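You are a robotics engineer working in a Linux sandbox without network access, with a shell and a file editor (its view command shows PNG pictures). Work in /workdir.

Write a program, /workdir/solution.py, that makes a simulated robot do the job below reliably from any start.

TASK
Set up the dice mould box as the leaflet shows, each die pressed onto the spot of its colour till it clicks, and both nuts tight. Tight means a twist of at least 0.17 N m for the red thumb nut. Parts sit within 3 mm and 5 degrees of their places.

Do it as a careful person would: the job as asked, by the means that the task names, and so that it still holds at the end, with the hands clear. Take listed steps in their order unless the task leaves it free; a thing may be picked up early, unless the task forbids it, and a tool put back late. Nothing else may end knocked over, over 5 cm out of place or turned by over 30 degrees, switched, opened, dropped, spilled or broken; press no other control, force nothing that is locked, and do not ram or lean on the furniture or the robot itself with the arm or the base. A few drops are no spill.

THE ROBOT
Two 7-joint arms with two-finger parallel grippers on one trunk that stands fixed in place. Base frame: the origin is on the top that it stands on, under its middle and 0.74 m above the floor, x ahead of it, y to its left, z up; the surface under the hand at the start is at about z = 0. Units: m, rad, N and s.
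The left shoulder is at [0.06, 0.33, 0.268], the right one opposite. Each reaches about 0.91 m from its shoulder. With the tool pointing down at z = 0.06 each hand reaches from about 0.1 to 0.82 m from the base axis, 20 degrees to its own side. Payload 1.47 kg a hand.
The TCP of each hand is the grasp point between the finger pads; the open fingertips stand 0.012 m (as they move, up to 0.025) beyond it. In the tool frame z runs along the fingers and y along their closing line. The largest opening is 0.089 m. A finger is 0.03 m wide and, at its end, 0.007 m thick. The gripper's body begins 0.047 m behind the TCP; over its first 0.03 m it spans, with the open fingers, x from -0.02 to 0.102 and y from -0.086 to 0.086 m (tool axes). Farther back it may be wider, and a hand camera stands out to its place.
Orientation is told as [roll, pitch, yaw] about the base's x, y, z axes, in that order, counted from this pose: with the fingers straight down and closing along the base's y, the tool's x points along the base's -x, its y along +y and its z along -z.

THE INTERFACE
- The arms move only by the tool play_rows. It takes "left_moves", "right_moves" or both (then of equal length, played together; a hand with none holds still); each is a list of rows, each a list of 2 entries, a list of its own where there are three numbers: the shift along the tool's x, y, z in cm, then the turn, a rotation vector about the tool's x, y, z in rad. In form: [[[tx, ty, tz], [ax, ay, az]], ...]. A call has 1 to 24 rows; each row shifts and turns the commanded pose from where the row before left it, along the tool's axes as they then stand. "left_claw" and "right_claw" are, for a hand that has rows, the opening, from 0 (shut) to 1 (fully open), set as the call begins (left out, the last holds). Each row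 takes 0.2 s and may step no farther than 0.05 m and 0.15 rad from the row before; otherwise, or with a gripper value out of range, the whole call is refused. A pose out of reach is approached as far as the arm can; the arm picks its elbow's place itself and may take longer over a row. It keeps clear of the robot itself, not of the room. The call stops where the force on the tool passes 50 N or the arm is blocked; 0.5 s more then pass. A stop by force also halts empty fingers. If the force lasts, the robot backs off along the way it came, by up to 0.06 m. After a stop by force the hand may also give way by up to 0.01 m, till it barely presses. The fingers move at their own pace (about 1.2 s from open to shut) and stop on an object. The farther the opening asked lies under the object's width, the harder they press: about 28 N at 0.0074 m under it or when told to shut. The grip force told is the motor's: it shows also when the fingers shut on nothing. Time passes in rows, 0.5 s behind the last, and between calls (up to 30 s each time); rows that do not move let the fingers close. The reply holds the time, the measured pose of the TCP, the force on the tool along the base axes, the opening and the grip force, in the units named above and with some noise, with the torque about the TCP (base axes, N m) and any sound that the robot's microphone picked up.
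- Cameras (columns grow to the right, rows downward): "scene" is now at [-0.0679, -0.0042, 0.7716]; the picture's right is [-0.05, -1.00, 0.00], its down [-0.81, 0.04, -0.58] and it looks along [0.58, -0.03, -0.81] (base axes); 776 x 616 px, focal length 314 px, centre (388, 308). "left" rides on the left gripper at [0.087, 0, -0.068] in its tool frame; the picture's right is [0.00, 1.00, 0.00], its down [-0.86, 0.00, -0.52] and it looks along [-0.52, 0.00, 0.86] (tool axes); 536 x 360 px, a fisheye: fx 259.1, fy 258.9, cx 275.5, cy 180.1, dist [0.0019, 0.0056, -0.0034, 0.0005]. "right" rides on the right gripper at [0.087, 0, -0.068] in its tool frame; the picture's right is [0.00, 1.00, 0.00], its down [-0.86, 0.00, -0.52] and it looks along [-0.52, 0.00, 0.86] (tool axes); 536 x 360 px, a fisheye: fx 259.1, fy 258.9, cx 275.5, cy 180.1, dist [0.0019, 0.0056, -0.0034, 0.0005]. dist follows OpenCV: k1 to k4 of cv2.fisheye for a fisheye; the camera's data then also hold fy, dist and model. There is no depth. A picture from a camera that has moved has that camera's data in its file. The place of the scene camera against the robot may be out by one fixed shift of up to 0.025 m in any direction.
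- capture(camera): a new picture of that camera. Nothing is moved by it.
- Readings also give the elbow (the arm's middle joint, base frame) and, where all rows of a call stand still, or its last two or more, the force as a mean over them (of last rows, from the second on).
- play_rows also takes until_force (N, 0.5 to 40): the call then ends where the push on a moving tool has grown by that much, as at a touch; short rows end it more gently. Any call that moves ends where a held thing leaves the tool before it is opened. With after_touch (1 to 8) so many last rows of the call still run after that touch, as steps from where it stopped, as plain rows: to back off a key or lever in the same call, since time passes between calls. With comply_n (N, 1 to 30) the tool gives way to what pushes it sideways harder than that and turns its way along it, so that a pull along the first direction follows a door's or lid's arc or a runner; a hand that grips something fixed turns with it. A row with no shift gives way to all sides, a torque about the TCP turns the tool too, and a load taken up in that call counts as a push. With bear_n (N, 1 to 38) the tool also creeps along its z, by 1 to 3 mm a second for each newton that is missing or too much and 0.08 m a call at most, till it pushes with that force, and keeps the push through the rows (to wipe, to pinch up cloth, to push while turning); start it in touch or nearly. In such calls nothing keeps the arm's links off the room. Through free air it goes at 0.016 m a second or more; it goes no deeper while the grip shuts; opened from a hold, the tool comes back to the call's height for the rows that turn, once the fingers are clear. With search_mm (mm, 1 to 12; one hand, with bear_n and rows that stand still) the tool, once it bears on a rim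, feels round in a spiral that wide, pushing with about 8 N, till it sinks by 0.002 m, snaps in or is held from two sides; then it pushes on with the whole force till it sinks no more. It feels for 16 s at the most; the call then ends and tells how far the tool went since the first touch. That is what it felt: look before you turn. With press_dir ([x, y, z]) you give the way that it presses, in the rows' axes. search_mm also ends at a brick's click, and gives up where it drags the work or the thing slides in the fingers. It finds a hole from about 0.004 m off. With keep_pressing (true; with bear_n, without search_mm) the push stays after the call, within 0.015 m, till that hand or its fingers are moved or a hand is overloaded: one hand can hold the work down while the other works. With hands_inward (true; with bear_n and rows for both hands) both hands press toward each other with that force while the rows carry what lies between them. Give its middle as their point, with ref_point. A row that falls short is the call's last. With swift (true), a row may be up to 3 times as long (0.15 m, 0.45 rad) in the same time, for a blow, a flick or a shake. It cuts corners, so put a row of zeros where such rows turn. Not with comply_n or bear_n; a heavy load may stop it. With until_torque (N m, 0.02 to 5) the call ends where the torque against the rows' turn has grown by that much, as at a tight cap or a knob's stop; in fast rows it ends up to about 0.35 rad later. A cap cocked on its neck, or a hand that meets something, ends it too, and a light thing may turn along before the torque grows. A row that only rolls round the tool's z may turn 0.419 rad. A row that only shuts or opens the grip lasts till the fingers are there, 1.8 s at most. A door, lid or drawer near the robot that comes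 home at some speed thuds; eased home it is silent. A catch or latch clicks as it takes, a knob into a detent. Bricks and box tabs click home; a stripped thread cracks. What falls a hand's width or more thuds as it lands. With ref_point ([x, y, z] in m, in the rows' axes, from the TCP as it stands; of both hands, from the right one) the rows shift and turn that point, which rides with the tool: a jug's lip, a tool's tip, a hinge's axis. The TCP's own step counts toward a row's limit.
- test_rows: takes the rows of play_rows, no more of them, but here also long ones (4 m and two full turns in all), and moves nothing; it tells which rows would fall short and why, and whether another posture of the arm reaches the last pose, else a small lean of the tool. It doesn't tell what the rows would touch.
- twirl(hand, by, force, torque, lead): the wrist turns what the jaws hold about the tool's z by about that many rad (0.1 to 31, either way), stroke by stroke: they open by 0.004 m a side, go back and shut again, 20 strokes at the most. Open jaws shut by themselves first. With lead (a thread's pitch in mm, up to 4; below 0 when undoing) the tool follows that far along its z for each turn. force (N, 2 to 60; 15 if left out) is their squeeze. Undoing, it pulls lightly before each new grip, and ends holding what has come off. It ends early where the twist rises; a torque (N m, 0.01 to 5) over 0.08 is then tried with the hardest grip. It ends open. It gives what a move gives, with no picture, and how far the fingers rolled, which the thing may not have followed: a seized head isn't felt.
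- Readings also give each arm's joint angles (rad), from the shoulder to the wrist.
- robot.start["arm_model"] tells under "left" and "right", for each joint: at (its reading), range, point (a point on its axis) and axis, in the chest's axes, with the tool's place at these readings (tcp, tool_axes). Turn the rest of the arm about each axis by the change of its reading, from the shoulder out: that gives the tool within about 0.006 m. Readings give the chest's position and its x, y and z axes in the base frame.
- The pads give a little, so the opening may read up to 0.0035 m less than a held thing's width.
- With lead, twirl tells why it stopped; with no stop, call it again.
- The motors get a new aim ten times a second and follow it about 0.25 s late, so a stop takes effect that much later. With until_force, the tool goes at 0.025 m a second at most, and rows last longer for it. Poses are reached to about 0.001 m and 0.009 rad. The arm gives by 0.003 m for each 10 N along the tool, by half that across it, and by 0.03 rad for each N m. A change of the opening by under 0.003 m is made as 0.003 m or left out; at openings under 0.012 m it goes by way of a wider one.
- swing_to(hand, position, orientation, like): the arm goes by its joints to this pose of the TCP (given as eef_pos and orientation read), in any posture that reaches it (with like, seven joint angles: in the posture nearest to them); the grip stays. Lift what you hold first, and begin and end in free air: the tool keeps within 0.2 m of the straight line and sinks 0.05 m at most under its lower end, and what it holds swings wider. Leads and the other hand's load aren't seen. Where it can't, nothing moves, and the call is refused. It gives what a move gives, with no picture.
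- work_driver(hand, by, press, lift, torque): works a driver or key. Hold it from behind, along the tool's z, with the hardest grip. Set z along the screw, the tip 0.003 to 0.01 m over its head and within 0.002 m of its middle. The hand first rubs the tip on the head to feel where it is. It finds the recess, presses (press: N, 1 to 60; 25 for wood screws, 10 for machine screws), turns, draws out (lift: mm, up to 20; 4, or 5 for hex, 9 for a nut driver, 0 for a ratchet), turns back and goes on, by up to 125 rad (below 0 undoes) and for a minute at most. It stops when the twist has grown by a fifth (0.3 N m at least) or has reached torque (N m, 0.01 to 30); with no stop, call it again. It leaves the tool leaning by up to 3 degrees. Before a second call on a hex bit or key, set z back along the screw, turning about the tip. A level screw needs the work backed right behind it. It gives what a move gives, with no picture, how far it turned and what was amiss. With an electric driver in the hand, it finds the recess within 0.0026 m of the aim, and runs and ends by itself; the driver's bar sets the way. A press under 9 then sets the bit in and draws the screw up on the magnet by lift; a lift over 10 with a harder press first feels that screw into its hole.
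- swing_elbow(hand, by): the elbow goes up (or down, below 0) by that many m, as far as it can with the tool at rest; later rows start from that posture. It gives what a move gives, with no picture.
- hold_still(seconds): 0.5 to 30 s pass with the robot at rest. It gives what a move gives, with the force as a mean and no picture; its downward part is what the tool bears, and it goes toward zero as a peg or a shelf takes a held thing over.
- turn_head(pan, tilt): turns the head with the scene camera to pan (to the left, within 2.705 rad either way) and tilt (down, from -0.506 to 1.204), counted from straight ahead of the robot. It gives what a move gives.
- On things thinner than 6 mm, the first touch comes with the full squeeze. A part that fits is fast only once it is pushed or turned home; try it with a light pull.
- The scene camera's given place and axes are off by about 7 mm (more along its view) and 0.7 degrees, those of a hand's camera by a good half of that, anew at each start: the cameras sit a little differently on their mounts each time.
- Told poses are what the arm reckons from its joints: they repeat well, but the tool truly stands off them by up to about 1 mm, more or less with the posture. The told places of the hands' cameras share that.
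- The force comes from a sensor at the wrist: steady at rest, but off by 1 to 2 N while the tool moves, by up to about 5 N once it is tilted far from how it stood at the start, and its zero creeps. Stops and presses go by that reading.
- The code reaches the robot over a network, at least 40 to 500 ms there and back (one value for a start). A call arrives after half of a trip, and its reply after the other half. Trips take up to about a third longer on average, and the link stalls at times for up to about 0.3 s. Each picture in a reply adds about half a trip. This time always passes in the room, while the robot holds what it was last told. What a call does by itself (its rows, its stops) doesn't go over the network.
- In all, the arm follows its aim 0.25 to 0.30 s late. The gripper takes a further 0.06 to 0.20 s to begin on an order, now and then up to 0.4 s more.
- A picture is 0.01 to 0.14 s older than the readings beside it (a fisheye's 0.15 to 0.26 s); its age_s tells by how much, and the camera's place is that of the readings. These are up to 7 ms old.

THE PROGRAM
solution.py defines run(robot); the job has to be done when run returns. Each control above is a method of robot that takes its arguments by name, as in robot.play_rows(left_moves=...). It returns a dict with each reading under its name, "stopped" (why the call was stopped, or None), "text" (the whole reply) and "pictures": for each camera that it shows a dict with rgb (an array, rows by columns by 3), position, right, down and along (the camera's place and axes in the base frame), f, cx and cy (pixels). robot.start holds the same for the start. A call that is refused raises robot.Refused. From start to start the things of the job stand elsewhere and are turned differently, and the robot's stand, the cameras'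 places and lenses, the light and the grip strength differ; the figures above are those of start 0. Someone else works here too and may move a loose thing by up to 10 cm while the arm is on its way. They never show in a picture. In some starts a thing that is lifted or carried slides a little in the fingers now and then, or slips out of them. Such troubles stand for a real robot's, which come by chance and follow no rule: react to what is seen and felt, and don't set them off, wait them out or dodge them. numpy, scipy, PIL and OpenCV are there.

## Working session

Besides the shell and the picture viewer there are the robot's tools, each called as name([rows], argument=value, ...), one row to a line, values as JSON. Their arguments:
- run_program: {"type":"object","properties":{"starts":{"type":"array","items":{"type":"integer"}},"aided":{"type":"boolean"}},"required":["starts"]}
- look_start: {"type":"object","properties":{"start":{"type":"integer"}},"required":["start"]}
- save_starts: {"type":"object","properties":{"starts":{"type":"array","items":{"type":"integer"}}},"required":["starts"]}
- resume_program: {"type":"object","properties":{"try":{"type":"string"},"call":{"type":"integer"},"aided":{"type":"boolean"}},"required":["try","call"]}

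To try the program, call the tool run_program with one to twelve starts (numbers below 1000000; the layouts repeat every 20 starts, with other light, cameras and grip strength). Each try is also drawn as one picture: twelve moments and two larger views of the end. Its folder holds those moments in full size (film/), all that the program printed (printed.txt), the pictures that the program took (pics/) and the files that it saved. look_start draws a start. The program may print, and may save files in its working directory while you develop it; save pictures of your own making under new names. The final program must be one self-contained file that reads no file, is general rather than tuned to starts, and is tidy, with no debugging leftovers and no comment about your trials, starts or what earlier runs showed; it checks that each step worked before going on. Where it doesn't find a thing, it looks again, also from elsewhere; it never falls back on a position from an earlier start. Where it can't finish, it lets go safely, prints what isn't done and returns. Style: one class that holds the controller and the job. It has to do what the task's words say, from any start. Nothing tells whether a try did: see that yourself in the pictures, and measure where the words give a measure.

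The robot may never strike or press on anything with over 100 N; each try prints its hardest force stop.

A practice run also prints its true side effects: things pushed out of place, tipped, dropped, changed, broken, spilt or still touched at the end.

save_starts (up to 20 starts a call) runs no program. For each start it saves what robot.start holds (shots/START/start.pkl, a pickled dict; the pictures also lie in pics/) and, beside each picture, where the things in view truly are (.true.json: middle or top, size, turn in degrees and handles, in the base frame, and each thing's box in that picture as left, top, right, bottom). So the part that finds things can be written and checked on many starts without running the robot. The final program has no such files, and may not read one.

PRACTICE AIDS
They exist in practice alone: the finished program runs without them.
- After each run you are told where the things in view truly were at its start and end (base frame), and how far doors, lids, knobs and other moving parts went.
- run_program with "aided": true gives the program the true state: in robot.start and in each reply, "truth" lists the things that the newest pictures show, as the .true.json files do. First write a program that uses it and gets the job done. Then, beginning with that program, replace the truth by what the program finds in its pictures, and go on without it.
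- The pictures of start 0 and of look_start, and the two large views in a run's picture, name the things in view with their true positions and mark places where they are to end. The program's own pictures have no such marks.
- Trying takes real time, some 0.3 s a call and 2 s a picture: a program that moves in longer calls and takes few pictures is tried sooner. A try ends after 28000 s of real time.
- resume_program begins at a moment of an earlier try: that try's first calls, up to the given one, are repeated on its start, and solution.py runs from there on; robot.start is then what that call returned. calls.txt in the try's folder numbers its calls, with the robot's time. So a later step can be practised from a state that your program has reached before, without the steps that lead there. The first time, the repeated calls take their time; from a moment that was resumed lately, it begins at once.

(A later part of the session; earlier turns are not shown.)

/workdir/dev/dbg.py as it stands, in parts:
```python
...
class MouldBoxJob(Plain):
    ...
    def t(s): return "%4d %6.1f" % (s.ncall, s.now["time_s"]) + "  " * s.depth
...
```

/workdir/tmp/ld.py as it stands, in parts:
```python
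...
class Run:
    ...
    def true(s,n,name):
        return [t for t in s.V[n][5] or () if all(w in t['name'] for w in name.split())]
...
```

```bash
cd /workdir; cat tmp/lg.sh; sh tmp/lg.sh 026_start22 345 430 190
```

```text
# usage: lg.sh run from to   (call numbers)
grep -v 'pic ' /workdir/runs/$1/log.txt | awk -v a=$2 -v b=$3 '$1>=a && $1<=b' | sed 's/play_ //; s/(.* hand): the force on the tool changed.* row.s line[^ ]*/TOUCH/; s/the force on the tool changed by as much as was asked; the commanded pose now.\{0,12\}/TOUCH/; s/stopped in//; s/it sank and bears again, or is held from two sides/SANK/; s/  */ /g' | cut -c1-${4:-150}
 345 478.6 . swing r 0 [219.4 -52.2 360. ] F [0.3 0.2 0.2] w0.0 q1.1,-0.5,-0.0,2.1,-0.0,1.5
 347 481.9 . r 11 _claw=0.38 [339.3 159.5 75.9] F [0.1 0.3 0.3] w34.0 
 349 483.1 inspect yellow 0.75 [-0.5 -0.5 0.1] truth [-0.2 0.1 0.5]
 350 483.1 choose yellow right False 3.2 [339.2 158.3 26.4] open 34
 351 485.2 . r 1 _claw=0.38 [339.2 158.2 66.3] F [ 0. 0.5 -0.1] w34.0 
 352 488.6 . r 13 force=5 [339.4 158.7 26.2] F [0.2 0.2 0.4] w34.0 
 353 490.2 . r 1 _claw=0 [339.4 158.7 26.4] F [0.2 0.2 0.4] w17.6 
 353 490.2 meeting ('1.7', array([350.4, 375.5, 43.5]), array([-0.3, 0.7, -0.7])) cpu 0.1
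 353 490.2 hand_over right 
 355 494.6 . r 15 [350.1 375. 43.5] F [ 0.4 1.5 -0.6] w17.6 q0.7,1.1,0.6,1.3,0.3,0.4
 357 495.8 load yellow 1 True 0.73 [ 1.1 0.1 -0.1 9.4 8.7 -8.3] truth [-0.3 0.1 -0.1]
 359 500.3 . l 15 _claw=0.33 [315.7 454.9 105.7] F [ 0.7 -0.2 0.2] w28.8 q-0.4,-0.1,-0.5,2.6,0.7,1.1
 360 501.3 . l 1 [322.5 438. 88.2] F [ 0.7 -0.3 -0.1] w28.8 
 362 502.6 load yellow 2 True 0.70 [ -0.2 -0.1 -0.4 -7. -26.7 5. ]|0.70 [ -0.2 -0.1 -0.4 -7. -28.1 4.3]|0.70 [ 5.6 -0.1 -5.9 -2. -25. 4.1] truth [-0.2 0.1 0.3]
 363 504.1 . l 1 [325.3 432.5 79.4] F [ 0.3 -0.2 -0.2] w28.8 
 364 505.0 . l 1 [325.6 433.4 80.7] F [ 0.8 -0.2 0.1] w28.8 
 365 506.1 . l 1 [324.7 433.3 80.6] F [ 0.6 -0.8 0.6] w28.8 
 366 508.5 . l 8 force=5 [331.7 415.9 63. ] F [ 0.5 -0.3 0.4] w28.8 
 367 510.1 . l 1 _claw=0 [332. 416.2 63. ] F [ 0.9 -0.3 0.3] w16.8 
 368 511.5 . r 1 _claw=0.33 [351. 374.8 43.6] F [-0.4 1.1 -0.1] w30.0 
 369 513.0 . r 4 [364.1 341.9 78.2] F [-0.2 1.5 -0.4] w30.0 
 371 519.1 . r 24 [ 315.7 -379.5 293.8] F [-0.6 0.8 -0.2] w30.0 q-0.8,-0.9,0.3,2.5,0.4,1.5
 372 521.3 . r 7 [ 304.7 -536.6 340.5] F [-0.2 0.4 -0.2] w30.0 
 372 521.3 put_in left yellow
 374 528.3 . l 24 [432.8 96.1 119.7] F [ 0.7 0. -0.2] w16.8 q0.3,0.1,0.2,2.2,0.3,0.9
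 375 531.5 . l 12 [477.7 -47.4 102.7] F [0.3 0. 0. ] w16.8 
 377 532.8 base True 0.92 [-0.3 -0. -0. ] -0.8
 377 532.8 load yellow 1 True 0.71 [ 0.6 0.2 0. -6.1 16.8 -3. ] truth [0.6 1.1 0.2]
 377 532.8 lower_in left 0.005
 378 536.2 . l 11 force=5 [477.7 -47.5 66.7] F [ 0.4 -0.2 0. ] w16.8 
 379 537.3 . l 1 [477.7 -47.8 68.4] F [ 0.2 -0.2 0. ] w16.8 
 380 539.1 . l 9 force=4 [477.7 -47.9 64.3] F [ 0.3 -0.1 0.6] w16.8 row 6 (left hand): TOUCH
 381 551.7 . l 2 ear_n=8 ch_mm=3 [476.9 -47.4 57.1] F [-0. 0.9 7.4] w14.8 row 2 (left hand): SANK; the commanded pose is now th 
 382 552.7 . l 1 force=5 [476.9 -47.7 57.1] F [-0.3 0.4 2.3] w14.8 
 382 552.7 lower_in -> True
 382 552.7 press left 20
 383 553.9 . l 2 [477. -47.8 57.1] F [0.7 0.6 7.2] w14.8 
 384 555.1 . l 2 [477. -47.7 57.1] F [-0.4 0.6 14.8] w14.8 
 385 556.3 . l 2 [477.2 -47.6 57.1] F [ 0.2 1. 19.8] w14.8 
 386 557.5 . l 2 [477.1 -47.5 57.1] F [-0.2 -0.1 21.3] w14.8 
 387 559.1 . l 4 [476.9 -47.6 57.1] F [ 0.4 -0.3 0.5] w14.8 
 388 560.5 . l 1 _claw=0.26 [476.8 -47.6 57. ] F [0.5 0. 0.1] w22.4 
 389 561.9 . l 3 [477.2 -48.2 92.7] F [ 0.4 -0.1 0. ] w22.4 
 389 561.9 feel_top left yellow 0
 390 563.5 . l 1 _claw=0.09 [476.2 -48.5 84.7] F [ 0. 0. -0.1] w7.2 
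 391 564.5 . l 1 _claw=0.09 [476.3 -48.5 84.7] F [ 0.3 0.1 -0.1] w7.2 
 392 567.9 . l 12 force=3 [477.6 -48.9 70.2] F [0.9 0.2 0.9] w7.2 row 12 (left hand): TOUCH
 392 567.9 feel_top -> -0.0020858771010355687
 392 567.9 press left 38
 393 569.2 . l 2 [476.5 -48.1 69.4] F [1.6 0.1 5.3] w6.8 
 394 570.4 . l 2 [476.7 -48.1 69.3] F [ 1.6 0.3 11.3] w6.8 
 395 571.6 . l 2 [476.3 -48.1 69.3] F [ 2.7 -1.1 15.8] w6.4 
 396 572.8 . l 2 [476.3 -48.1 69.2] F [ 2.9 -0.8 21.5] w6.4 
 397 574.0 . l 2 [476.5 -48. 69.1] F [ 1.8 0.8 29.5] w6.4 
 398 575.2 . l 2 [476.9 -48.1 69.1] F [ 1.4 1.8 35.6] w6.4 
 399 576.4 . l 2 [476.9 -48. 69.1] F [ 1.8 0.7 38.3] w6.4 
 400 578.7 . l 7 [475.8 -47.6 69.8] F [0.8 0.1 1.4] w7.2 
 401 580.0 . l 1 _claw=0.2 [476.8 -48.2 71.4] F [1.2 0.3 2.3] w18.0 
 402 581.0 . l 1 [476.2 -47.6 83.8] F [0.5 0.1 0. ] w18.0 
 402 581.0 feel_top left yellow 0
 403 582.6 . l 1 _claw=0.09 [475. -47.5 84.8] F [ 0.3 0. -0.1] w8.4 
 404 583.8 . l 1 _claw=0.09 [475. -47.5 84.7] F [ 0.4 0.1 -0.1] w8.4 
 405 587.3 . l 12 force=3 [475.9 -48.3 69.5] F [0.3 0. 0.2] w8.4 row 12 (left hand): TOUCH
 405 587.3 feel_top -> -0.002785877101035561
 405 587.3 press left 42
 406 588.5 . l 2 [475.6 -48.2 69.4] F [1.6 0. 5.3] w8.0 
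 407 589.7 . l 2 [475.7 -48.2 69.3] F [ 1.7 -0.4 11.8] w8.0 
 408 590.9 . l 2 [475.8 -48.3 69.2] F [ 0.5 0.3 17.9] w8.0 
 409 592.0 . l 2 [475.8 -48.2 69.1] F [ 2.2 -1.1 22.5] w7.6 
 410 593.2 . l 2 [475.8 -48.1 69.1] F [ 1.3 -0.1 28.7] w7.6 
 411 594.4 . l 2 [475.8 -48.1 69. ] F [ 2.1 0.4 35.7] w7.6 
 412 595.6 . l 2 [476. -48.2 68.9] F [ 1.6 1.3 42. ] w7.6 
 413 597.8 . l 7 [475.6 -48.2 69.7] F [0.7 0.2 0.8] w8.0 
 414 599.2 . l 1 _claw=0.2 [475.9 -48.4 70.6] F [0.9 0.1 1.6] w18.0 
 415 600.3 . l 1 [475.4 -47.4 83.4] F [ 0.6 0. -0.2] w18.0 
 415 600.3 feel_top left yellow 0
 416 601.9 . l 1 _claw=0.09 [475.5 -47.4 84.4] F [ 0.6 -0.1 -0.1] w8.4 
 417 602.9 . l 1 _claw=0.09 [475.5 -47.4 84.5] F [ 0.5 0. -0.1] w8.4 
 418 606.4 . l 12 force=3 [476.6 -47.8 69.2] F [ 0.4 -0.2 0.6] w8.4 row 12 (left hand): TOUCH
 418 606.4 feel_top -> -0.0030858771010355696
 418 606.4 press left 45
 419 607.6 . l 2 [476.3 -47.7 69.1] F [1.5 0. 5.4] w8.0 
 420 608.8 . l 2 [476.5 -47.6 69. ] F [ 1.7 -0.5 11.8] w8.0 
 421 610.0 . l 2 [476.5 -47.7 69. ] F [ 2.2 -0.1 17.4] w8.0 
 422 611.1 . l 2 [476.6 -47.7 68.8] F [ 1.7 0.1 23.1] w8.0 
 423 612.4 . l 2 [476.6 -47.6 68.8] F [ 1.5 -0.3 28.8] w8.0 
 424 613.5 . l 2 [476.6 -47.6 68.7] F [ 1.9 -0.1 35.9] w7.6 
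 425 614.7 . l 2 [476.8 -47.8 68.8] F [ 1.3 0.9 41.9] w7.6 
 426 615.9 . l 2 [476.7 -47.7 68.8] F [ 2. 0.3 44.7] w7.6 
 427 618.2 . l 8 [476.5 -48. 69.5] F [ 0.7 -0.2 0.7] w8.4 
 428 619.4 . l 1 _claw=0.2 [476.7 -48.1 69.7] F [0.7 0. 1.1] w18.4 
 429 620.5 . l 1 [476.7 -47.7 84.1] F [0.4 0.3 0.3] w18.4 
 430 621.7 . l 2 [476.6 -47.8 113.5] F [0.4 0.1 0.2] w18.4 
 430 621.7 fill orange
```

```bash
cd /workdir; cat tmp/ld.py; ls runs | tail -12; ls runs/026_start22; df -h /workdir | tail -1
```

```text
import pickle,json,time,sys,glob,copy
exec("".join(open('/workdir/dev/'+f).read() for f in ("geo.py","vis.py","parts.py","ctl.py","see.py","job.py")))
np.set_printoptions(precision=1,suppress=True,linewidth=190)
class Run:
    def __init__(s,name):
        s.name=name; s.V={}
        for f in sorted(glob.glob(f'/workdir/runs/{name}/views*.pkl')):
            with open(f,'rb') as fh:
                while True:
                    try: v=pickle.load(fh)
                    except EOFError: break
                    s.V[v[0]]=v
        st=int(name.split('start')[1].split('_')[0])%20
        s.robot=Bag(start=pickle.load(open(f'/workdir/shots/{st}/start.pkl','rb')))
        s.job=MouldBoxJob(s.robot)
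    def restore(s,n):
        _,h,d,now,state,truth=s.V[n]; j=s.job; state=copy.deepcopy(state)
        j.now=now; j.arms=state['arms']; j.steps=state['steps']; j.seats=[x for st in j.steps for x in st]
        [vars(x).setdefault('misses',0) for x in j.seats]; [vars(a).setdefault('retreat',None) for a in j.arms.values()]
        j.base,j.leaflet,j.rack=state['base'],state['leaflet'],state['rack']
        j.loose=state['loose']
        for t in j.loose: t.views=[]; t.rests=PARTS[t.kind].rests[t.ri] if t.ri is not None and t.ri<len(PARTS[t.kind].rests) else PARTS[t.kind].rests[0]
        s.truth=truth; return j
    def arm(s,n):
        _,h,d,now,state,truth=s.V[n]; j=s.job; j.now=now
        d=dict(d); d['rgb']=cv2.imdecode(d['rgb'],1)
        j.robot=Bag(hold_still=lambda seconds:now,capture=lambda camera:{**now,'pictures':{h:d}}); return h
    def cam(s,n):
        c=s.job.look(s.arm(n)); c.n=n; return c
    def true(s,n,name):
        return [t for t in s.V[n][5] or () if all(w in t['name'] for w in name.split())]
    def pics(s,word):
        """picture numbers that precede log lines with a word"""
        out=[];last=0
        for l in open(f'/workdir/runs/{s.name}/log.txt'):
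            w=l.split()
            if len(w)>3 and w[2]=='pic': last=int(w[3])
            elif len(w)>2 and w[2]==word: out.append((last,l.strip()))
        return out
def over(cam,things,k=1,crop=None):
    im=(cv2.resize(cam.rgb**.8*(.6+.4*cam.clear[...,None]),None,fx=k,fy=k,interpolation=cv2.INTER_CUBIC).clip(0,1)*255).astype('uint8')
    for sh,T in things:
        P=carry(T,sh.points);a,b,t=outline(cam,P,sh)
        for p in ((project(cam,P[a]+t*(P[b]-P[a]))+.5)*k-.5)[::2 if k==1 else 1]:
            i,j=int(round(p[1])),int(round(p[0]))
            if 0<=i<im.shape[0] and 0<=j<im.shape[1]: im[i,j]=(255,0,255)
    if crop is not None:
        c=project(cam,crop[0]);r=crop[1];x,y=int(np.clip(c[0],r,536-r)),int(np.clip(c[1],r,360-r))
        im=im[(y-r)*k:(y+r)*k,(x-r)*k:(x+r)*k]
    return np.ascontiguousarray(im)
def label(im,t):
    cv2.putText(im,t,(3,12),0,0.42,(0,0,0),3);cv2.putText(im,t,(3,12),0,0.42,(255,255,255),1);return im
def sheet(L,cols,f='/workdir/tmp/a.png'):
    h=max(i.shape[0] for i in L);w=max(i.shape[1] for i in L)
    L=[np.pad(i,((0,h-i.shape[0]),(0,w-i.shape[1]),(0,0))) for i in L];L+=[L[0]*0]*(-len(L)%cols)
    cv2.imwrite(f,np.vstack([np.hstack(L[i:i+cols]) for i in range(0,len(L),cols)])[...,::-1])
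def xyy(T): return None if T is None else np.r_[T[:2,3]*1e3,np.degrees(heading(T[:3,0]))]
022_start6
022_start8
022_start9
023_start6
024_start6
025_start18
026_start21
026_start22
026_start23
026_start25
026_start27
026_start38
calls.txt
film.png
log.txt
printed.txt
solution.py
views0.pkl
views1.pkl
views2.pkl
/dev/vda        252G  2.4G   79G   3% /
```

```bash
cd /workdir; cat runs/026_start22/printed.txt | head -40; cat > tmp/q1.py <<'E'
exec(open('/workdir/tmp/ld.py').read())
r=Run('026_start22')
last=None
for n in sorted(r.V):
    y=r.true(n,'yellow'); b=r.true(n,'base')
    s=[(t['name'],np.round(np.array(t.get('centre',t.get('top',[0,0,0])))*1e3,0).tolist(),t.get('turn_deg',t.get('turn'))) for t in y+b]
    if s and s!=last: print(n,r.V[n][3]['time_s'],s)
    last=s or last
E
OMP_NUM_THREADS=1 timeout 300 python tmp/q1.py | cut -c1-250 | head -70
```

```text
Setback: a pose is out of reach
Setback: stopped in row 6 (right hand): the held thing left the tool; the commanded pose is now the measured one
Setback: stopped in row 5 (right hand): the held thing left the tool; the commanded pose is now the measured one
Setback: stopped in row 8 (right hand): the arm was blocked (upper arm on something outside); the commanded pose is now the measured one
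Setback: stopped in row 9 (right hand): the held thing left the tool; the commanded pose is now the measured one
Setback: stopped in row 11 (right hand): the held thing left the tool; the commanded pose is now the measured one
Setback: stopped in row 14 (left hand): the held thing left the tool; the commanded pose is now the measured one
Not done: the click of the yellow die.
t=2315 calls=1309 pics=159 cpu=98 mem=552
1 13.7 [('yellow eight-sided die', [638.0, -121.0, 9.0], None), ('mould base', [496.0, -63.0, 44.0], None)]
28 233.4 [('yellow eight-sided die', [340.0, 400.0, 45.0], None), ('mould base', [496.0, -63.0, 44.0], None)]
29 251.1 [('yellow eight-sided die', [385.0, 240.0, 9.0], None), ('mould base', [496.0, -63.0, 44.0], None)]
40 329.8 [('yellow eight-sided die', [401.0, 201.0, 9.0], None), ('mould base', [496.0, -63.0, 44.0], None)]
51 425.4 [('yellow eight-sided die', [349.0, 176.0, 9.0], None), ('mould base', [496.0, -63.0, 44.0], None)]
62 495.8 [('yellow eight-sided die', [339.0, 400.0, 46.0], None), ('mould base', [496.0, -63.0, 44.0], None)]
64 532.8 [('yellow eight-sided die', [478.0, -47.0, 78.0], None), ('mould base', [496.0, -63.0, 44.0], None)]
65 633.5 [('yellow eight-sided die', [456.0, -50.0, 33.0], None), ('mould base', [496.0, -63.0, 44.0], None)]
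84 902.3 [('yellow eight-sided die', [455.0, -50.0, 33.0], None), ('mould base', [495.0, -63.0, 44.0], None)]
103 1163.7 [('yellow eight-sided die', [453.0, -49.0, 33.0], None), ('mould base', [493.0, -62.0, 44.0], None)]
120 1478.7 [('yellow eight-sided die', [460.0, -49.0, 33.0], None), ('mould base', [493.0, -62.0, 44.0], None)]
153 1879.7 [('yellow eight-sided die', [459.0, -49.0, 33.0], None), ('mould base', [492.0, -62.0, 44.0], None)]
159 2288.1 [('yellow eight-sided die', [459.0, -49.0, 33.0], None), ('mould base', [492.0, -61.0, 44.0], None)]
```

```bash
cd /workdir; cat tmp/ev.sh; sh tmp/ev.sh 026_start27 | tail -50 | cut -c1-200
```

```text
# usage: ev.sh run [pattern]
grep -v ' \. \|pic \|stock' /workdir/runs/$1/log.txt | grep "${2:-.}" | sed 's/  */ /g' | cut -c1-130
1271 1974.3 base True 0.65 [-0.1 -0.1 -0. ] -0.4
1271 1974.3 hunt short wall 
1320 2066.5 hunt -> False
1356 2110.6 base True 0.65 [-0. -0. -0.] -0.1
1356 2110.6 hunt short wall 
1402 2196.3 hunt -> False
1402 2196.3 fill short wall
1402 2196.3 !! fill no short wall part is in reach
1402 2196.3 free_hands
1402 2196.3 survey short wall
1446 2246.1 base True 0.64 [ 0.1 0. -0. ] -0.8
1446 2246.1 hunt short wall 
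1495 2335.9 hunt -> False
1531 2381.5 base True 0.63 [ 0. -0. -0.] -0.1
1531 2381.5 hunt short wall 
1577 2464.9 hunt -> False
1577 2464.9 fill short wall
1577 2464.9 !! fill no short wall part is in reach
1577 2464.9 free_hands
1577 2464.9 survey short wall
1621 2515.0 base True 0.65 [-0.1 0. -0. ] 0.6
1621 2515.0 hunt short wall 
1670 2604.9 hunt -> False
1706 2649.8 base True 0.59 [ 0.1 -0.1 0. ] -0.1
1706 2649.8 hunt short wall 
1751 2730.3 hunt -> False
1751 2730.3 fill short wall
1751 2730.3 !! fill no short wall part is in reach
1751 2730.3 free_hands
1751 2730.3 survey short wall
1795 2778.6 base True 0.44 [ 1.9 -0.5 0. ] -0.4
1795 2778.6 hunt short wall 
1844 2868.1 hunt -> False
1880 2911.8 base True 0.34 [ 4.2 -2.2 -0. ] -0.2
1880 2911.8 hunt short wall 
1926 2992.9 hunt -> False
1926 2992.9 fill short wall
1926 2992.9 !! fill no short wall part is in reach
1926 2992.9 free_hands
1926 2992.9 survey short wall
1970 3040.5 base False 0.14 [0. 0. 0.] 0.0
1970 3040.5 base True 0.73 [-2.3 -0.4 -0. ] -3.2
1970 3040.5 hunt short wall 
2019 3128.8 hunt -> False
2055 3172.8 base True 0.62 [-0. 0. -0.] -0.2
2055 3172.8 hunt short wall 
2101 3254.3 hunt -> False
2101 3254.3 fill short wall
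2101 3254.3 !! fill no short wall part is in reach
2101 3254.3 free_hands
```

```bash
cd /workdir; cat dev/vis.py
```

```text
# ---------------------------------------------------------------------- pictures

# Hue range in degrees of each colour, and the saturation or else the chroma that it has at least.
COLOURS = {
    "red": (-12, 10, 0.52, 0.3), "orange": (11, 30, 0.6, 0.36), "yellow": (36, 62, 0.6, 0.38),
    "green": (85, 158, 0.33, 0.2), "teal": (163, 205, 0.26, 0.16), "blue": (207, 243, 0.33, 0.2),
    "purple": (247, 295, 0.22, 0.2), "pink": (-50, -5, 0.2, 0.2), "table": (28, 56, 0.21, 1.0),
}
WOOD = np.array([1.12, 1.0, 0.75])
CELL = 5 * MM
MAP_X, MAP_Y = np.arange(-0.15, 0.95, CELL), np.arange(-0.8, 0.85, CELL)


def project(cam, points):
    q = (np.asarray(points, float) - cam.pose[:3, 3]) @ cam.pose[:3, :3]
    r = np.maximum(np.hypot(q[..., 0], q[..., 1]), 1e-9)
    angle = np.arctan2(r, q[..., 2])
    scale = angle * np.polyval(np.r_[cam.dist[::-1], 1], np.minimum(angle * angle, 2)) / r
    return q[..., :2] * scale[..., None] * cam.focal + cam.centre


def sample(image, pixels):
    pixels = np.atleast_2d(pixels).astype(np.float32)
    if pixels.ndim == 2:
        return sample(image, pixels[None])[0]
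    return cv2.remap(image, pixels[..., 0], pixels[..., 1], cv2.INTER_LINEAR)


def colour_mask(cam, colour):
    """Pixels of a colour (1.0 or 0.0), worked out once a picture."""
    if colour not in cam.masks:
        hue, sat, val = np.moveaxis(cam.hsv, -1, 0)
        if colour == "black":
            mask = val < 0.21
        elif colour == "dark":
            mask = (val < 0.4) & (sat * val < 0.15)
        elif colour == "white":
            mask = (sat < 0.17) & (val > 0.3)
        elif colour == "glass":
            red, green, blue = np.moveaxis(cv2.blur(cam.rgb, (3, 3)), -1, 0)
            mask = (green > 1.05 * red) & (blue > 0.95 * red) & (blue < 1.35 * green) & (val > 0.17)
        else:
            low, high, least, chroma = COLOURS[colour]
            mask = ((hue - low) % 360 <= high - low) & ((sat > least) | (sat * val > chroma)) & (val > 0.1)
            if colour == "pink":
                mask &= (sat < 0.62) | (hue < 345)
            elif colour == "table":
                mask &= sat < 0.52
        cam.masks[colour] = mask
    return cam.masks[colour].astype(np.float32)


def paint(image, pixels, patches):
    for patch in patches:
        cv2.fillConvexPoly(image, cv2.convexHull(np.round(pixels[patch] * 8).astype(np.int32)), 1.0, shift=3)
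    return image


def hiding(cam, things, margin=2):
    """The picture with some (shape, pose) pairs blanked out."""
    hidden = np.zeros_like(cam.clear)
    for shape, at in things:
        paint(hidden, project(cam, carry(at, shape.cloud)), shape.patches)
    hidden = cv2.dilate(hidden, np.ones((2 * margin + 1,) * 2, np.uint8))
    return Bag(**{**vars(cam), "clear": cam.clear * (1 - hidden)})


def slide(cam, shape, at, reach):
    """Slides a silhouette to where it covers its colour best; gives the score and the shift in space."""
    points = carry(at, shape.cloud)
    pixels = project(cam, points)
    corner = np.floor(pixels.min(0)) - 5
    size = (np.ceil(pixels.max(0)) + 6 - corner).astype(int)
    inside = paint(np.zeros(size[::-1], np.float32), pixels - corner, shape.patches)
    band = cv2.dilate(inside, np.ones((7, 7), np.uint8)) - inside
    template = inside / max(inside.sum(), 1) - band / max(band.sum(), 1)
    move = np.float32([[1, 0, reach - corner[0]], [0, 1, reach - corner[1]]])
    window = cv2.warpAffine((colour_mask(cam, shape.colour) - 0.5) * cam.clear, move, size + 2 * reach)
    _, score, _, best = cv2.minMaxLoc(cv2.matchTemplate(window, template, cv2.TM_CCORR))
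    probe = project(cam, points.mean(0) + [[0, 0, 0], [MM, 0, 0], [0, MM, 0]])
    return score, np.r_[np.linalg.lstsq((probe[1:] - probe[0]).T, np.array(best) - reach)[0] * MM, 0]


def outline(cam, points, shape):
    """Samples on the silhouette of a union of convex pieces, as (from, to, share) on its edges."""
    view = points - cam.pose[:3, 3]
    axis = unit(view.mean(0))
    side = unit(np.cross(cam.pose[:3, 1], axis))
    flat = view @ np.c_[side, np.cross(axis, side)] / np.maximum(view @ axis, 0.01)[:, None] * cam.focal[0]
    hulls = [p[cv2.convexHull(flat[p].astype(np.float32), returnPoints=False)[:, 0]] for p in shape.pieces]
    found = []
    for k, hull in enumerate(hulls):
        after = np.roll(hull, -1)
        ends = np.r_[0, np.cumsum(norm(flat[after] - flat[hull]))]
        spacing = max(shape.spacing, ends[-1] / 600)
        along = np.arange(spacing / 2, ends[-1], spacing)
        edge = np.searchsorted(ends, along, side="right") - 1
        share = (along - ends[edge]) / np.diff(ends)[edge]
        a, b = hull[edge], after[edge]
        step = flat[b] - flat[a]
        at = flat[a] + share[:, None] * step + 1.5 * np.c_[step[:, 1], -step[:, 0]] / norm(step)[:, None]
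        free = np.ones(len(at), bool)
        for other in hulls[:k] + hulls[k + 1:]:
            e = flat[np.roll(other, -1)] - flat[other]
            d = at[:, None] - flat[other]
            free &= ~(e[:, 0] * d[..., 1] - e[:, 1] * d[..., 0] > 0).all(1)
        found.append(np.c_[a, b, share][free])
    found = np.vstack(found)
    return found[:, 0].astype(int), found[:, 1].astype(int), found[:, 2:]


def find_edges(cam, mask, at, normal, reach):
    """How far along each normal the picture steps from the part to its background."""
    t = np.arange(-reach - 3, reach + 3.01, 0.5)
    line = at[:, None] + t[:, None] * normal[:, None]
    total = np.cumsum(sample(mask, line), 1)
    drop = (2 * total[:, 6:-6] - total[:, 1:-11] - total[:, 11:-1]) / 5
    best = np.argmax(drop - 0.25 * abs(t[6:-6]) / reach, 1)
    rows = np.arange(len(at))
    rgb = sample(cam.rgb, line)[rows[:, None], best[:, None] + np.arange(2, 12)]
    inner, outer = rgb[:, :2].mean(1), rgb[:, -2:].mean(1)
    gap = inner - outer
    blend = np.einsum("ijk,ik->ij", rgb[:, 2:-2] - outer[:, None], gap) / (norm(gap)[:, None] ** 2 + 1e-6)
    return t[best + 4] - 0.25 + 0.5 * blend.clip(0, 1).sum(1), (drop[rows, best] > 0.55) & (norm(gap) > 0.06)


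def match(cam, shape, at, reach):
    """Pairs a shape's silhouette with edges of the picture."""
    a, b, share = outline(cam, carry(at, shape.points), shape)
    along = shape.points[b] - shape.points[a]
    place = shape.points[a] + share * along
    pixels = project(cam, carry(at, place))
    step = project(cam, carry(at, place + 1e-3 * along)) - pixels
    normal = np.c_[step[:, 1], -step[:, 0]] / np.maximum(norm(step), 1e-12)[:, None]
    offset, good = find_edges(cam, colour_mask(cam, shape.colour), pixels, normal, reach)
    visible = (sample(cam.clear, pixels) > 0.99) & (place[:, 2] > shape.shade)
    good &= visible
    return Bag(place=place[good], normal=normal[good], edge=(pixels + offset[:, None] * normal)[good],
               visible=int(visible.sum()), count=len(place))


def misfit(cam, at, pairs):
    return np.sum((project(cam, carry(at, pairs.place)) - pairs.edge) * pairs.normal, 1)


def settle(residual, x, spread, scale, rounds=2):
    """Robust least squares with a Gaussian prior about zero."""
    for _ in range(rounds):
        r = residual(x)
        jac = np.array([(residual(x + 1e-6 * e) - r) / 1e-6 for e in np.eye(len(x))]).T
        weight = 1 / (1 + (r / scale) ** 2) ** 2 / scale ** 2
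        normal = jac.T @ (jac * weight[:, None]) + np.diag(spread ** -2.0)
        x = x - np.linalg.solve(normal, jac.T @ (weight * r) + x / spread ** 2)
    return x


def fit(cams, shapes, guess, spread, axes=None, reaches=(6, 3, 2)):
    """Fits a pose to silhouettes. spread: how far it may shift along (mm) and turn about (rad) the axes.

    The score is the share of the visible outline that agrees with the pictures."""
    axes = guess if axes is None else axes
    spread = np.maximum(np.array(spread, float) * [MM, MM, MM, 1, 1, 1], 1e-6)
    views = list(itertools.product(cams, shapes))

    def place(x):
        return axes @ pose(x[:3], turn(x[3:])) @ inv(axes) @ guess

    def residual(x):
        at = place(x)
        return np.concatenate([misfit(cam, at, p) for (cam, _), p in zip(views, pairs)])

    x = np.zeros(6)
    for reach in reaches:
        pairs = [match(cam, shape, place(x), reach) for cam, shape in views]
        x = settle(residual, x, spread, reach / 3)
    visible, count = sum(p.visible for p in pairs), sum(p.count for p in pairs)
    agree = np.exp(-(residual(x) / 0.9) ** 2).sum()
    return Bag(x=x, pose=place(x), pairs=pairs, agree=agree, visible=visible, seen=visible / max(count, 1),
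               score=agree / max(visible, 0.35 * count, 1))


def guess_anyhow(cams, shape, place):
    """Guesses at a shape that lies in any way near a place: many random poses climb into its colour."""
    rng, count = np.random.default_rng(0), 240
    middle, size = shape.points.mean(0), norm(shape.points - shape.points.mean(0)).max()
    points = np.vstack([rng.permutation(shape.points)[:50], rng.permutation(shape.cloud)[:50]]) - middle
    maps = []
    for cam in cams:
        mask = colour_mask(cam, shape.colour) * cam.clear
        other = cv2.erode((cam.clear > mask).astype(np.uint8), np.ones((2, 2), np.uint8))
        outside, unsure = (cv2.distanceTransform(m, cv2.DIST_L2, 3).clip(0, 300) for m in (other, (1 - mask).astype(np.uint8)))
        maps.append(outside + 0.05 * unsure + 1.5 * (1 - mask))

    def cost(places, rots):
        at = places[:, None] + points @ rots.transpose(0, 2, 1)
        pixels = [project(cam, at).clip(0, np.array(cam.clear.shape[::-1]) - 1) for cam in cams]
        return sum(sample(m, p).mean(1) for m, p in zip(maps, pixels)) + (-at[..., 2].min(1)).clip(0) / MM

    places = place + rng.normal(0, 0.3 * size, (count, 3))
    rots = Rotation.from_quat(rng.normal(size=(count, 4))).as_matrix()
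    costs = cost(places, rots)
    for step in np.geomspace(0.6, 0.03, 160):
        steps = step * rng.normal(size=(count, 6)) * rng.random((count, 1))
        moved, turned = places + 0.6 * size * steps[:, :3], Rotation.from_rotvec(steps[:, 3:]).as_matrix() @ rots
        new = cost(moved, turned)
        better = new < costs
        places[better], rots[better], costs[better] = moved[better], turned[better], new[better]
    return [pose(places[k] - rots[k] @ middle, rots[k]) for k in np.argsort(costs)[:60:2]]


def evidence(cams, colour, z):
    """Map of how surely the level z is filled by a colour, by the vote of all pictures that show it."""
    yes, against, votes = 0, 0, 0
    for cam in cams:
        if z not in cam.levels:
            points = np.stack(np.broadcast_arrays(MAP_X[:, None], MAP_Y, z), -1)
            cam.levels[z] = np.round(project(cam, points)).astype(np.int16), norm(points - cam.pose[:3, 3]).astype(np.float16)
        pixels, distance = cam.levels[z][0], cam.levels[z][1].astype(np.float32)
        mask = colour_mask(cam, colour)
        layers = np.dstack([mask, (1 - mask) * (0.4 + 0.6 * colour_mask(cam, "table"))]) * cam.clear[..., None]
        hit, miss = np.moveaxis(cv2.remap(layers, pixels, None, cv2.INTER_NEAREST), -1, 0)
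        yes, against, votes = yes + hit / distance ** 3, against + miss / distance ** 3, votes + hit
    return yes / (yes + against + 1e-3) * np.minimum(votes / 1.6, 1) ** 2


def find_pattern(level, probes, yaws, count=1):
    """Best places on the table for probes (colour, weight, points); level(colour, z) gives the maps."""
    pad = 70
    best, best_yaw = np.full((len(MAP_X), len(MAP_Y)), -9.0), np.zeros((len(MAP_X), len(MAP_Y)))
    layers = [(colour, round(z / 0.006) * 0.006) for colour, _, points in probes for z in points[:, 2]]
    maps = {layer: np.pad(level(*layer), pad) for layer in set(layers)}
    weights = [weight / len(points) for _, weight, points in probes for _ in points]
    points = np.vstack([points for _, _, points in probes])
    for yaw in yaws:
        cells = np.round(points @ turn(UP * yaw).T / CELL).astype(int)[:, :2] + pad
        total = np.zeros(best.shape, np.float32)
        for layer, weight, (i, j) in zip(layers, weights, cells):
            total += weight * maps[layer][i:i + len(MAP_X), j:j + len(MAP_Y)]
        best_yaw[total > best] = yaw
        best = np.maximum(best, total)
    found = []
    for _ in range(count):
        i, j = np.unravel_index(best.argmax(), best.shape)
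        found.append(Bag(score=best[i, j], pose=flat_pose(MAP_X[i], MAP_Y[j], best_yaw[i, j])))
        ends = carry(found[-1].pose, np.outer((-0.7, 0.7), AHEAD) * points[:, 0].max())
        ends = np.round((ends[:, :2] - [MAP_X[0], MAP_Y[0]]) / CELL).astype(int)[:, ::-1].tolist()
        cv2.line(best, *ends, -9, 7)
    return found
```

```bash
cd /workdir; grep -n "is not home" runs/026_start27/log.txt | head; n=$(grep "put_in the short wall part is not home" runs/026_start27/log.txt | head -1 | awk '{print $1}'); sh tmp/lg.sh 026_start27 $((n-50)) $((n+4)) 200
```

```text
841: 870 1378.4     !! put_in the short wall part is not home
842: 870 1378.4   !! fill the short wall part is not home
 820 1294.5 base True 0.80 [-0.2 0.2 0. ] 1.4
 822 1299.8 . r 12 _claw=0.67 [ 470. -130.3 305. ] F [-0.6 -0.9 -0.6] w59.6 
 826 1305.8 . r 12 [ 305.9 -536.7 340.4] F [-0.5 -0.9 -0.4] w59.6 
 826 1305.8 side 1 base 0.52 [-0.3 -0.3 -0.9 0.1 0.4 0.9] cpu 0.5
 826 1305.8 load short wall 2 True 0.75 [-0.3 -0. -2.1 0.5 -2.8 0.7]|0.75 [-0.2 -0. -2.2 0.2 -7. 0.4]|0.75 [ -0.2 -0. -10.2 0.3 -7.1 0.2] truth [-0.3 -0.6 -0.2]
 826 1305.8 slot_in left 0.05
 827 1307.8 . l 6 force=4 [469.7 74.8 128.3] F [-0.4 -0.3 -0.9] w4.0 
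 828 1310.2 . l 8 force=3 [469.5 74.5 115.9] F [-0.4 0.1 -0.5] w4.0 
 829 1315.0 . l 19 force=5 [470.2 74.9 73.6] F [-0.4 0. 0.2] w4.0 row 19 (left hand): TOUCH3,0.5,2.2,-0.2,0.7
 829 1315.0 slot_in -> True
 830 1316.7 . l 1 _claw=0.13 [470.2 74.9 73.6] F [-0.3 -0. -0.3] w12.1 
 831 1318.1 . l 3 [469.6 74.2 108.4] F [-0.5 -0.1 -0.7] w12.1 
 831 1318.1 feel_top left short wall 0.0006481772400811214
 832 1319.5 . l 1 _claw=0 [470.4 74.5 102.4] F [-0.4 -0.1 -0.7] w0.0 
 833 1320.5 . l 1 _claw=0 [470.5 74.4 102.5] F [-0.5 -0. -0.6] w0.0 
 834 1323.6 . l 12 force=3 [470.3 74.9 87.5] F [-0.4 0. 0. ] w0.0 row 12 (left hand): TOUCH
 834 1323.6 feel_top -> -0.001899999999999999
 835 1324.8 . l 2 [469.9 74.5 117.4] F [-1.1 -0.1 -0.5] w0.0 
 835 1324.8 fill short wall
 836 1324.8 choose short wall left True 2.2 [462.2 378. 64.2] open 20
 838 1329.5 . l 16 _claw=0.22 [392.7 372.2 124.6] F [-0.2 -0.2 -0.5] w20.0 q-0.4,-0.3,0.2,2.7,0.1,0.8
 842 1332.7 . l 2 _claw=0.22 [463.1 377.9 113.9] F [-0.5 -0.4 -0.5] w20.0 
 844 1334.0 inspect short wall 0.91 [-1. -0.1 -0.3] truth [-0.3 0. 1.5]
 845 1334.0 choose short wall left True 1.6 [461.3 378. 63.9] open 20
 846 1335.9 . l 1 _claw=0.22 [461.8 378.2 103.8] F [-0.8 -0.1 -0.5] w20.0 
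 847 1339.3 . l 13 force=5 [461.5 377.7 63.2] F [-0.5 0. -0.1] w20.0 
 848 1340.8 . l 1 _claw=0 [461.6 377.7 63.4] F [-0.4 -0. -0.3] w4.0 
 848 1340.8 put_in left short wall
 850 1346.4 . l 20 [484.3 -75.4 146.7] F [-1. -0.1 -0.7] w4.0 q0.2,0.6,0.6,1.6,-0.4,1.1
 852 1347.7 base True 0.72 [ 0. -0.4 0. ] -0.0
 854 1351.5 . r 9 _claw=0.67 [ 463.5 -254.9 247.2] F [-0.6 -0.7 -0.2] w59.6 
 858 1357.1 . r 9 [ 305.3 -536.5 340.8] F [-0.5 -0.8 -0.4] w59.6 
 858 1357.1 side 1 base 0.29 [-0. -0.1 -0.7 -0.1 -0.3 -0.1] cpu 0.6
 858 1357.1 load short wall 2 True 0.67 [-0.6 0.2 -1.7 0.9 4.6 2.3]|0.70 [-0.8 0.2 -2.1 0.8 16.2 2.5]|0.68 [-1. 0.2 -9.9 0.1 16.2 2.6] truth [ 0. 0.4 -0.5]
 858 1357.1 slot_in left 0.05
 859 1359.2 . l 6 force=4 [485.4 -75.3 127.8] F [-0.4 0.1 -0.7] w4.0 
 860 1360.1 . l 1 [485.6 -74.2 127.8] F [-0.4 -0.3 -0.9] w4.0 
 861 1361.1 . l 1 [485.3 -75.9 126.5] F [-0.3 0.1 -0.6] w4.0 
 862 1362.1 . l 1 [485.5 -74.5 127.9] F [-0.8 -0.1 -0.5] w4.0 
 863 1364.5 . l 8 force=3 [485.1 -75. 115.6] F [-0.3 -0.3 -0.9] w4.0 
 864 1369.0 . l 19 force=5 [484.9 -75.3 72.1] F [-1.7 0.9 3.4] w4.0 q0.3,0.7,0.6,1.7,-0.5,0.9
 864 1369.0 slot_in -> True
 865 1370.2 . l 1 _claw=0.13 [484.1 -74.8 69.8] F [-0.7 0.1 0.4] w12.1 
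 866 1371.6 . l 3 [485. -75. 105.] F [-0.8 0.1 -0.6] w12.1 
 866 1371.6 feel_top left short wall 0
 867 1373.1 . l 1 _claw=0 [484.2 -75.8 102.9] F [-1.1 -0.4 -0.6] w0.0 
 868 1374.0 . l 1 _claw=0 [484.3 -75.8 102.9] F [-1. -0.1 -0.6] w0.0 
 869 1377.2 . l 12 force=3 [484.6 -76.5 87.6] F [-1.2 0.3 2. ] w0.0 
 869 1377.2 feel_top -> -inf
 870 1378.4 . l 2 [484.2 -75.9 116.1] F [-0.8 0.3 -0.7] w0.0 
 870 1378.4 !! put_in the short wall part is not home
 870 1378.4 !! fill the short wall part is not home
 870 1378.4 free_hands
 872 1380.2 . l 4 [484.3 -76.1 155.4] F [-0.9 0.1 -0.4] w0.0 
 874 1384.9 . l 18 [305.6 535.6 342.1] F [-0.4 -0.1 -0.3] w0.0 q-0.5,-0.5,-0.1,2.2,-0.1,1.5
 874 1384.9 survey short wall
```

```bash
cd /workdir; n=$(grep "put_in the red part is not home" runs/026_start21/log.txt | head -1 | awk '{print $1}'); sh tmp/lg.sh 026_start21 $((n-36)) $((n+2)) 200;  sh tmp/ev.sh 026_start21 | awk -v n=$n '$1>n' | head -30
```

```text
 270 398.1 load red 2 True 0.63 [ 0.4 -0.2 -0.8 6.3 7.8 5.4]|0.62 [ 0.4 -0.2 -0.8 4.8 7.9 5.3]|0.61 [ 5.9 -3.1 -5.7 15.5 10.1 4.5] truth [ 0.5 1.7 -1.6]
 271 399.4 . l 1 [ 456.1 -305.2 79.9] F [0. 0.5 0.8] w28.4 
 272 400.3 . l 1 [ 455.9 -305.4 79.5] F [0. 0.4 0.6] w28.4 
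 273 402.6 . l 8 force=5 [ 449.6 -324.8 65.8] F [-0.2 0.8 0.6] w28.4 
 274 403.9 . l 1 _claw=0 [ 449.9 -325.2 66.6] F [ 0.5 -0.4 1.3] w17.7 
 275 405.2 . r 1 _claw=0.34 [ 439.9 -376.1 45.9] F [-0.4 0.6 -0.6] w29.6 
 276 406.9 . r 4 [ 453.5 -414.1 76.3] F [-0.2 0.1 -0.2] w29.6 
 278 412.4 . r 23 [ 305. -535.4 339.7] F [-0.1 0.2 -0.1] w29.6 q-0.8,-0.5,0.0,2.2,0.0,1.5
 278 412.4 put_in left red
 280 418.6 . l 24 [422.9 -39.1 119.9] F [0.1 0.4 0.9] w17.1 q0.8,0.3,-0.1,2.0,0.1,0.8
 281 419.9 . l 3 [409.4 -24.5 107.9] F [-0.1 0.3 0.7] w17.1 
 283 421.1 base True 0.94 [-1.3 0.7 -0. ] -2.4
 283 421.1 load red 1 False 0.05 [-0.1 -0.2 -0. 18.5 -0.5 1.2] truth [ 4.2 -4.4 1.4]
 284 424.0 . swing r 0 [ 377.6 -289.7 359.7] F [0.1 0.6 0.1] w29.6 q0.1,-0.5,0.0,2.2,0.0,1.5
 286 426.1 . r 6 _claw=0.67 [ 480.4 -191.3 208.6] F [0. 0.5 0.2] w59.7 
 290 430.9 . r 11 [ 304.5 -536. 340.1] F [ 0. 0.3 -0.5] w59.7 
 290 430.9 side 1 base 0.93 [-1.2 -0.3 -0.6 -0.8 1. 0.5] cpu 0.8
 290 430.9 load red 2 True 0.13 [-0.2 -0.2 1.4 14.3 0.9 -2.2]|0.16 [-0.6 -0.4 1.7 32.8 15. -1.2]|0.22 [ 2.2 0.1 -4.6 -14.5 -61.1 -0. ] truth [ 5. -5.2 4.7]
 290 430.9 lower_in left 0.005
 291 433.8 . l 10 force=5 [409.6 -22.2 77. ] F [0.1 0.8 0.7] w17.1 
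 292 434.6 . l 1 [410.8 -22.3 76.7] F [-0.1 0.5 0.7] w17.1 
 293 437.0 . l 9 force=4 [411. -22.2 69.3] F [-0.1 0.6 1.2] w17.1 row 8 (left hand): TOUCH
 293 437.0 lower_in -> True
 293 437.0 press left 20
 294 438.1 . l 2 [410.7 -21.9 69.3] F [ 0.8 -0.4 5.9] w17.1 
 295 439.2 . l 2 [410.8 -21.8 69.3] F [ 0.1 -0.2 12.3] w17.1 
 296 440.3 . l 2 [411. -22. 69.3] F [-0.7 0.4 19. ] w17.1 
 297 441.4 . l 2 [410.9 -21.9 69.3] F [ 0.1 1. 20.2] w17.1 
 298 442.7 . l 3 [410.7 -21.8 69.3] F [0.2 0.4 0.8] w17.1 
 299 444.0 . l 1 _claw=0.27 [410.7 -21.8 69.2] F [0.1 0.3 0.8] w23.5 
 300 445.5 . l 3 [411.7 -19.4 104.5] F [0.5 0.6 0.8] w23.5 
 300 445.5 feel_top left red 0.002671963389036261
 301 446.9 . l 1 _claw=0 [408.4 -23.7 85.6] F [0.6 0.6 0.9] w0.0 
 302 447.9 . l 1 _claw=0 [408.4 -23.8 85.7] F [0.2 0.4 0.8] w0.0 
 303 451.4 . l 14 force=3 [408.7 -23.6 66. ] F [0.2 0.2 1.2] w0.0 q0.9,0.3,-0.1,2.1,0.0,0.7
 303 451.4 feel_top -> -inf
 304 452.7 . l 1 _claw=0.2 [408.7 -23.6 66.1] F [0.2 0.3 0.9] w18.0 
 305 453.6 . l 1 [408.6 -23.5 80.8] F [0.3 0.7 0.8] w18.0 
 306 454.7 . l 2 [408.1 -23.6 110.4] F [0. 0.3 0.5] w18.0 
 306 454.7 !! put_in the red part is not home
 306 454.7 !! fill the red part is not home
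 306 454.7 free_hands
 308 456.4 . l 4 [408.5 -23.3 151.1] F [0.1 0.5 0.8] w18.0 
 312 465.0 survey red
 357 510.7 base True 0.89 [-0.1 -0.3 -0. ] 2.4
 357 510.7 hunt red 
 374 544.9 hunt -> True
 374 544.9 fill red
 375 544.9 choose red left False 5.9 [432.3 -42.4 42.9] open 34
 380 554.4 inspect red 0.59 [-0.1 0.2 0.5] truth [ 0.6 -0.1 -1. ]
 381 554.4 choose red left False 4.9 [432.1 -42.2 43.2] open 34
 384 560.9 meeting ('1.4', array([ 440. , -326.8, 47.7]), array([-0. , -0.7, -0.8])) cpu 0.1
 384 560.9 hand_over left 
 388 567.5 load red 1 False 0.87 [-3.2 0.2 -0. 12.7 45.2 -7.6] truth [-0.3 1.8 -2.5]
 393 573.4 load red 2 True 0.77 [-2.7 0.3 -0.3 29.2 49.8 -3.9]|0.76 [-2.7 0.4 -0.3 28.6 50.8 -5.1]|0.76 [ 2.2 0.5 -6.6 27.9 49.4 -
 403 590.8 put_in right red
 407 598.0 base True 0.92 [-0.1 -1.3 -0. ] -2.4
 407 598.0 load red 1 True 0.65 [ 1. -1.8 0. 34.7 -25. 1.6] truth [ 1.2 0.1 -0.6]
 407 598.0 lower_in right 0.005
 409 603.7 lower_in -> True
 409 603.7 press right 20
 416 612.7 fill purple
 417 612.7 choose purple right False 4.2 [647.2 -75.5 26.3] open 34
 421 618.9 inspect purple 0.79 [0.3 0.1 0.1] truth 
 422 618.9 choose purple right False 3.5 [647.4 -75.7 26.3] open 34
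 425 625.7 meeting ('1.6', array([ 590. , -325.4, 43.1]), array([ 0. , 0.7, -0.7])) cpu 0.2
 425 625.7 hand_over right 
 429 631.3 load purple 1 True 0.69 [ -1.3 0. -0. -31.5 -24.9 24.2] truth 
 435 640.8 load purple 2 True 0.47 [ 1. 0.1 -0.6 -46.3 31.9 -5.2]|0.53 [ 1.8 -0.5 -1.7 -93.4 2.8 16.2]|0.47 [ 6.5 -0.2 -6.7 -62.8 
 446 658.3 put_in left purple
 450 662.8 base True 0.93 [-1.5 0.5 0. ] -0.7
 450 662.8 load purple 1 True 0.70 [ -0.8 0.3 -0. -13.6 11.5 -7.9] truth 
 450 662.8 lower_in left 0.005
```

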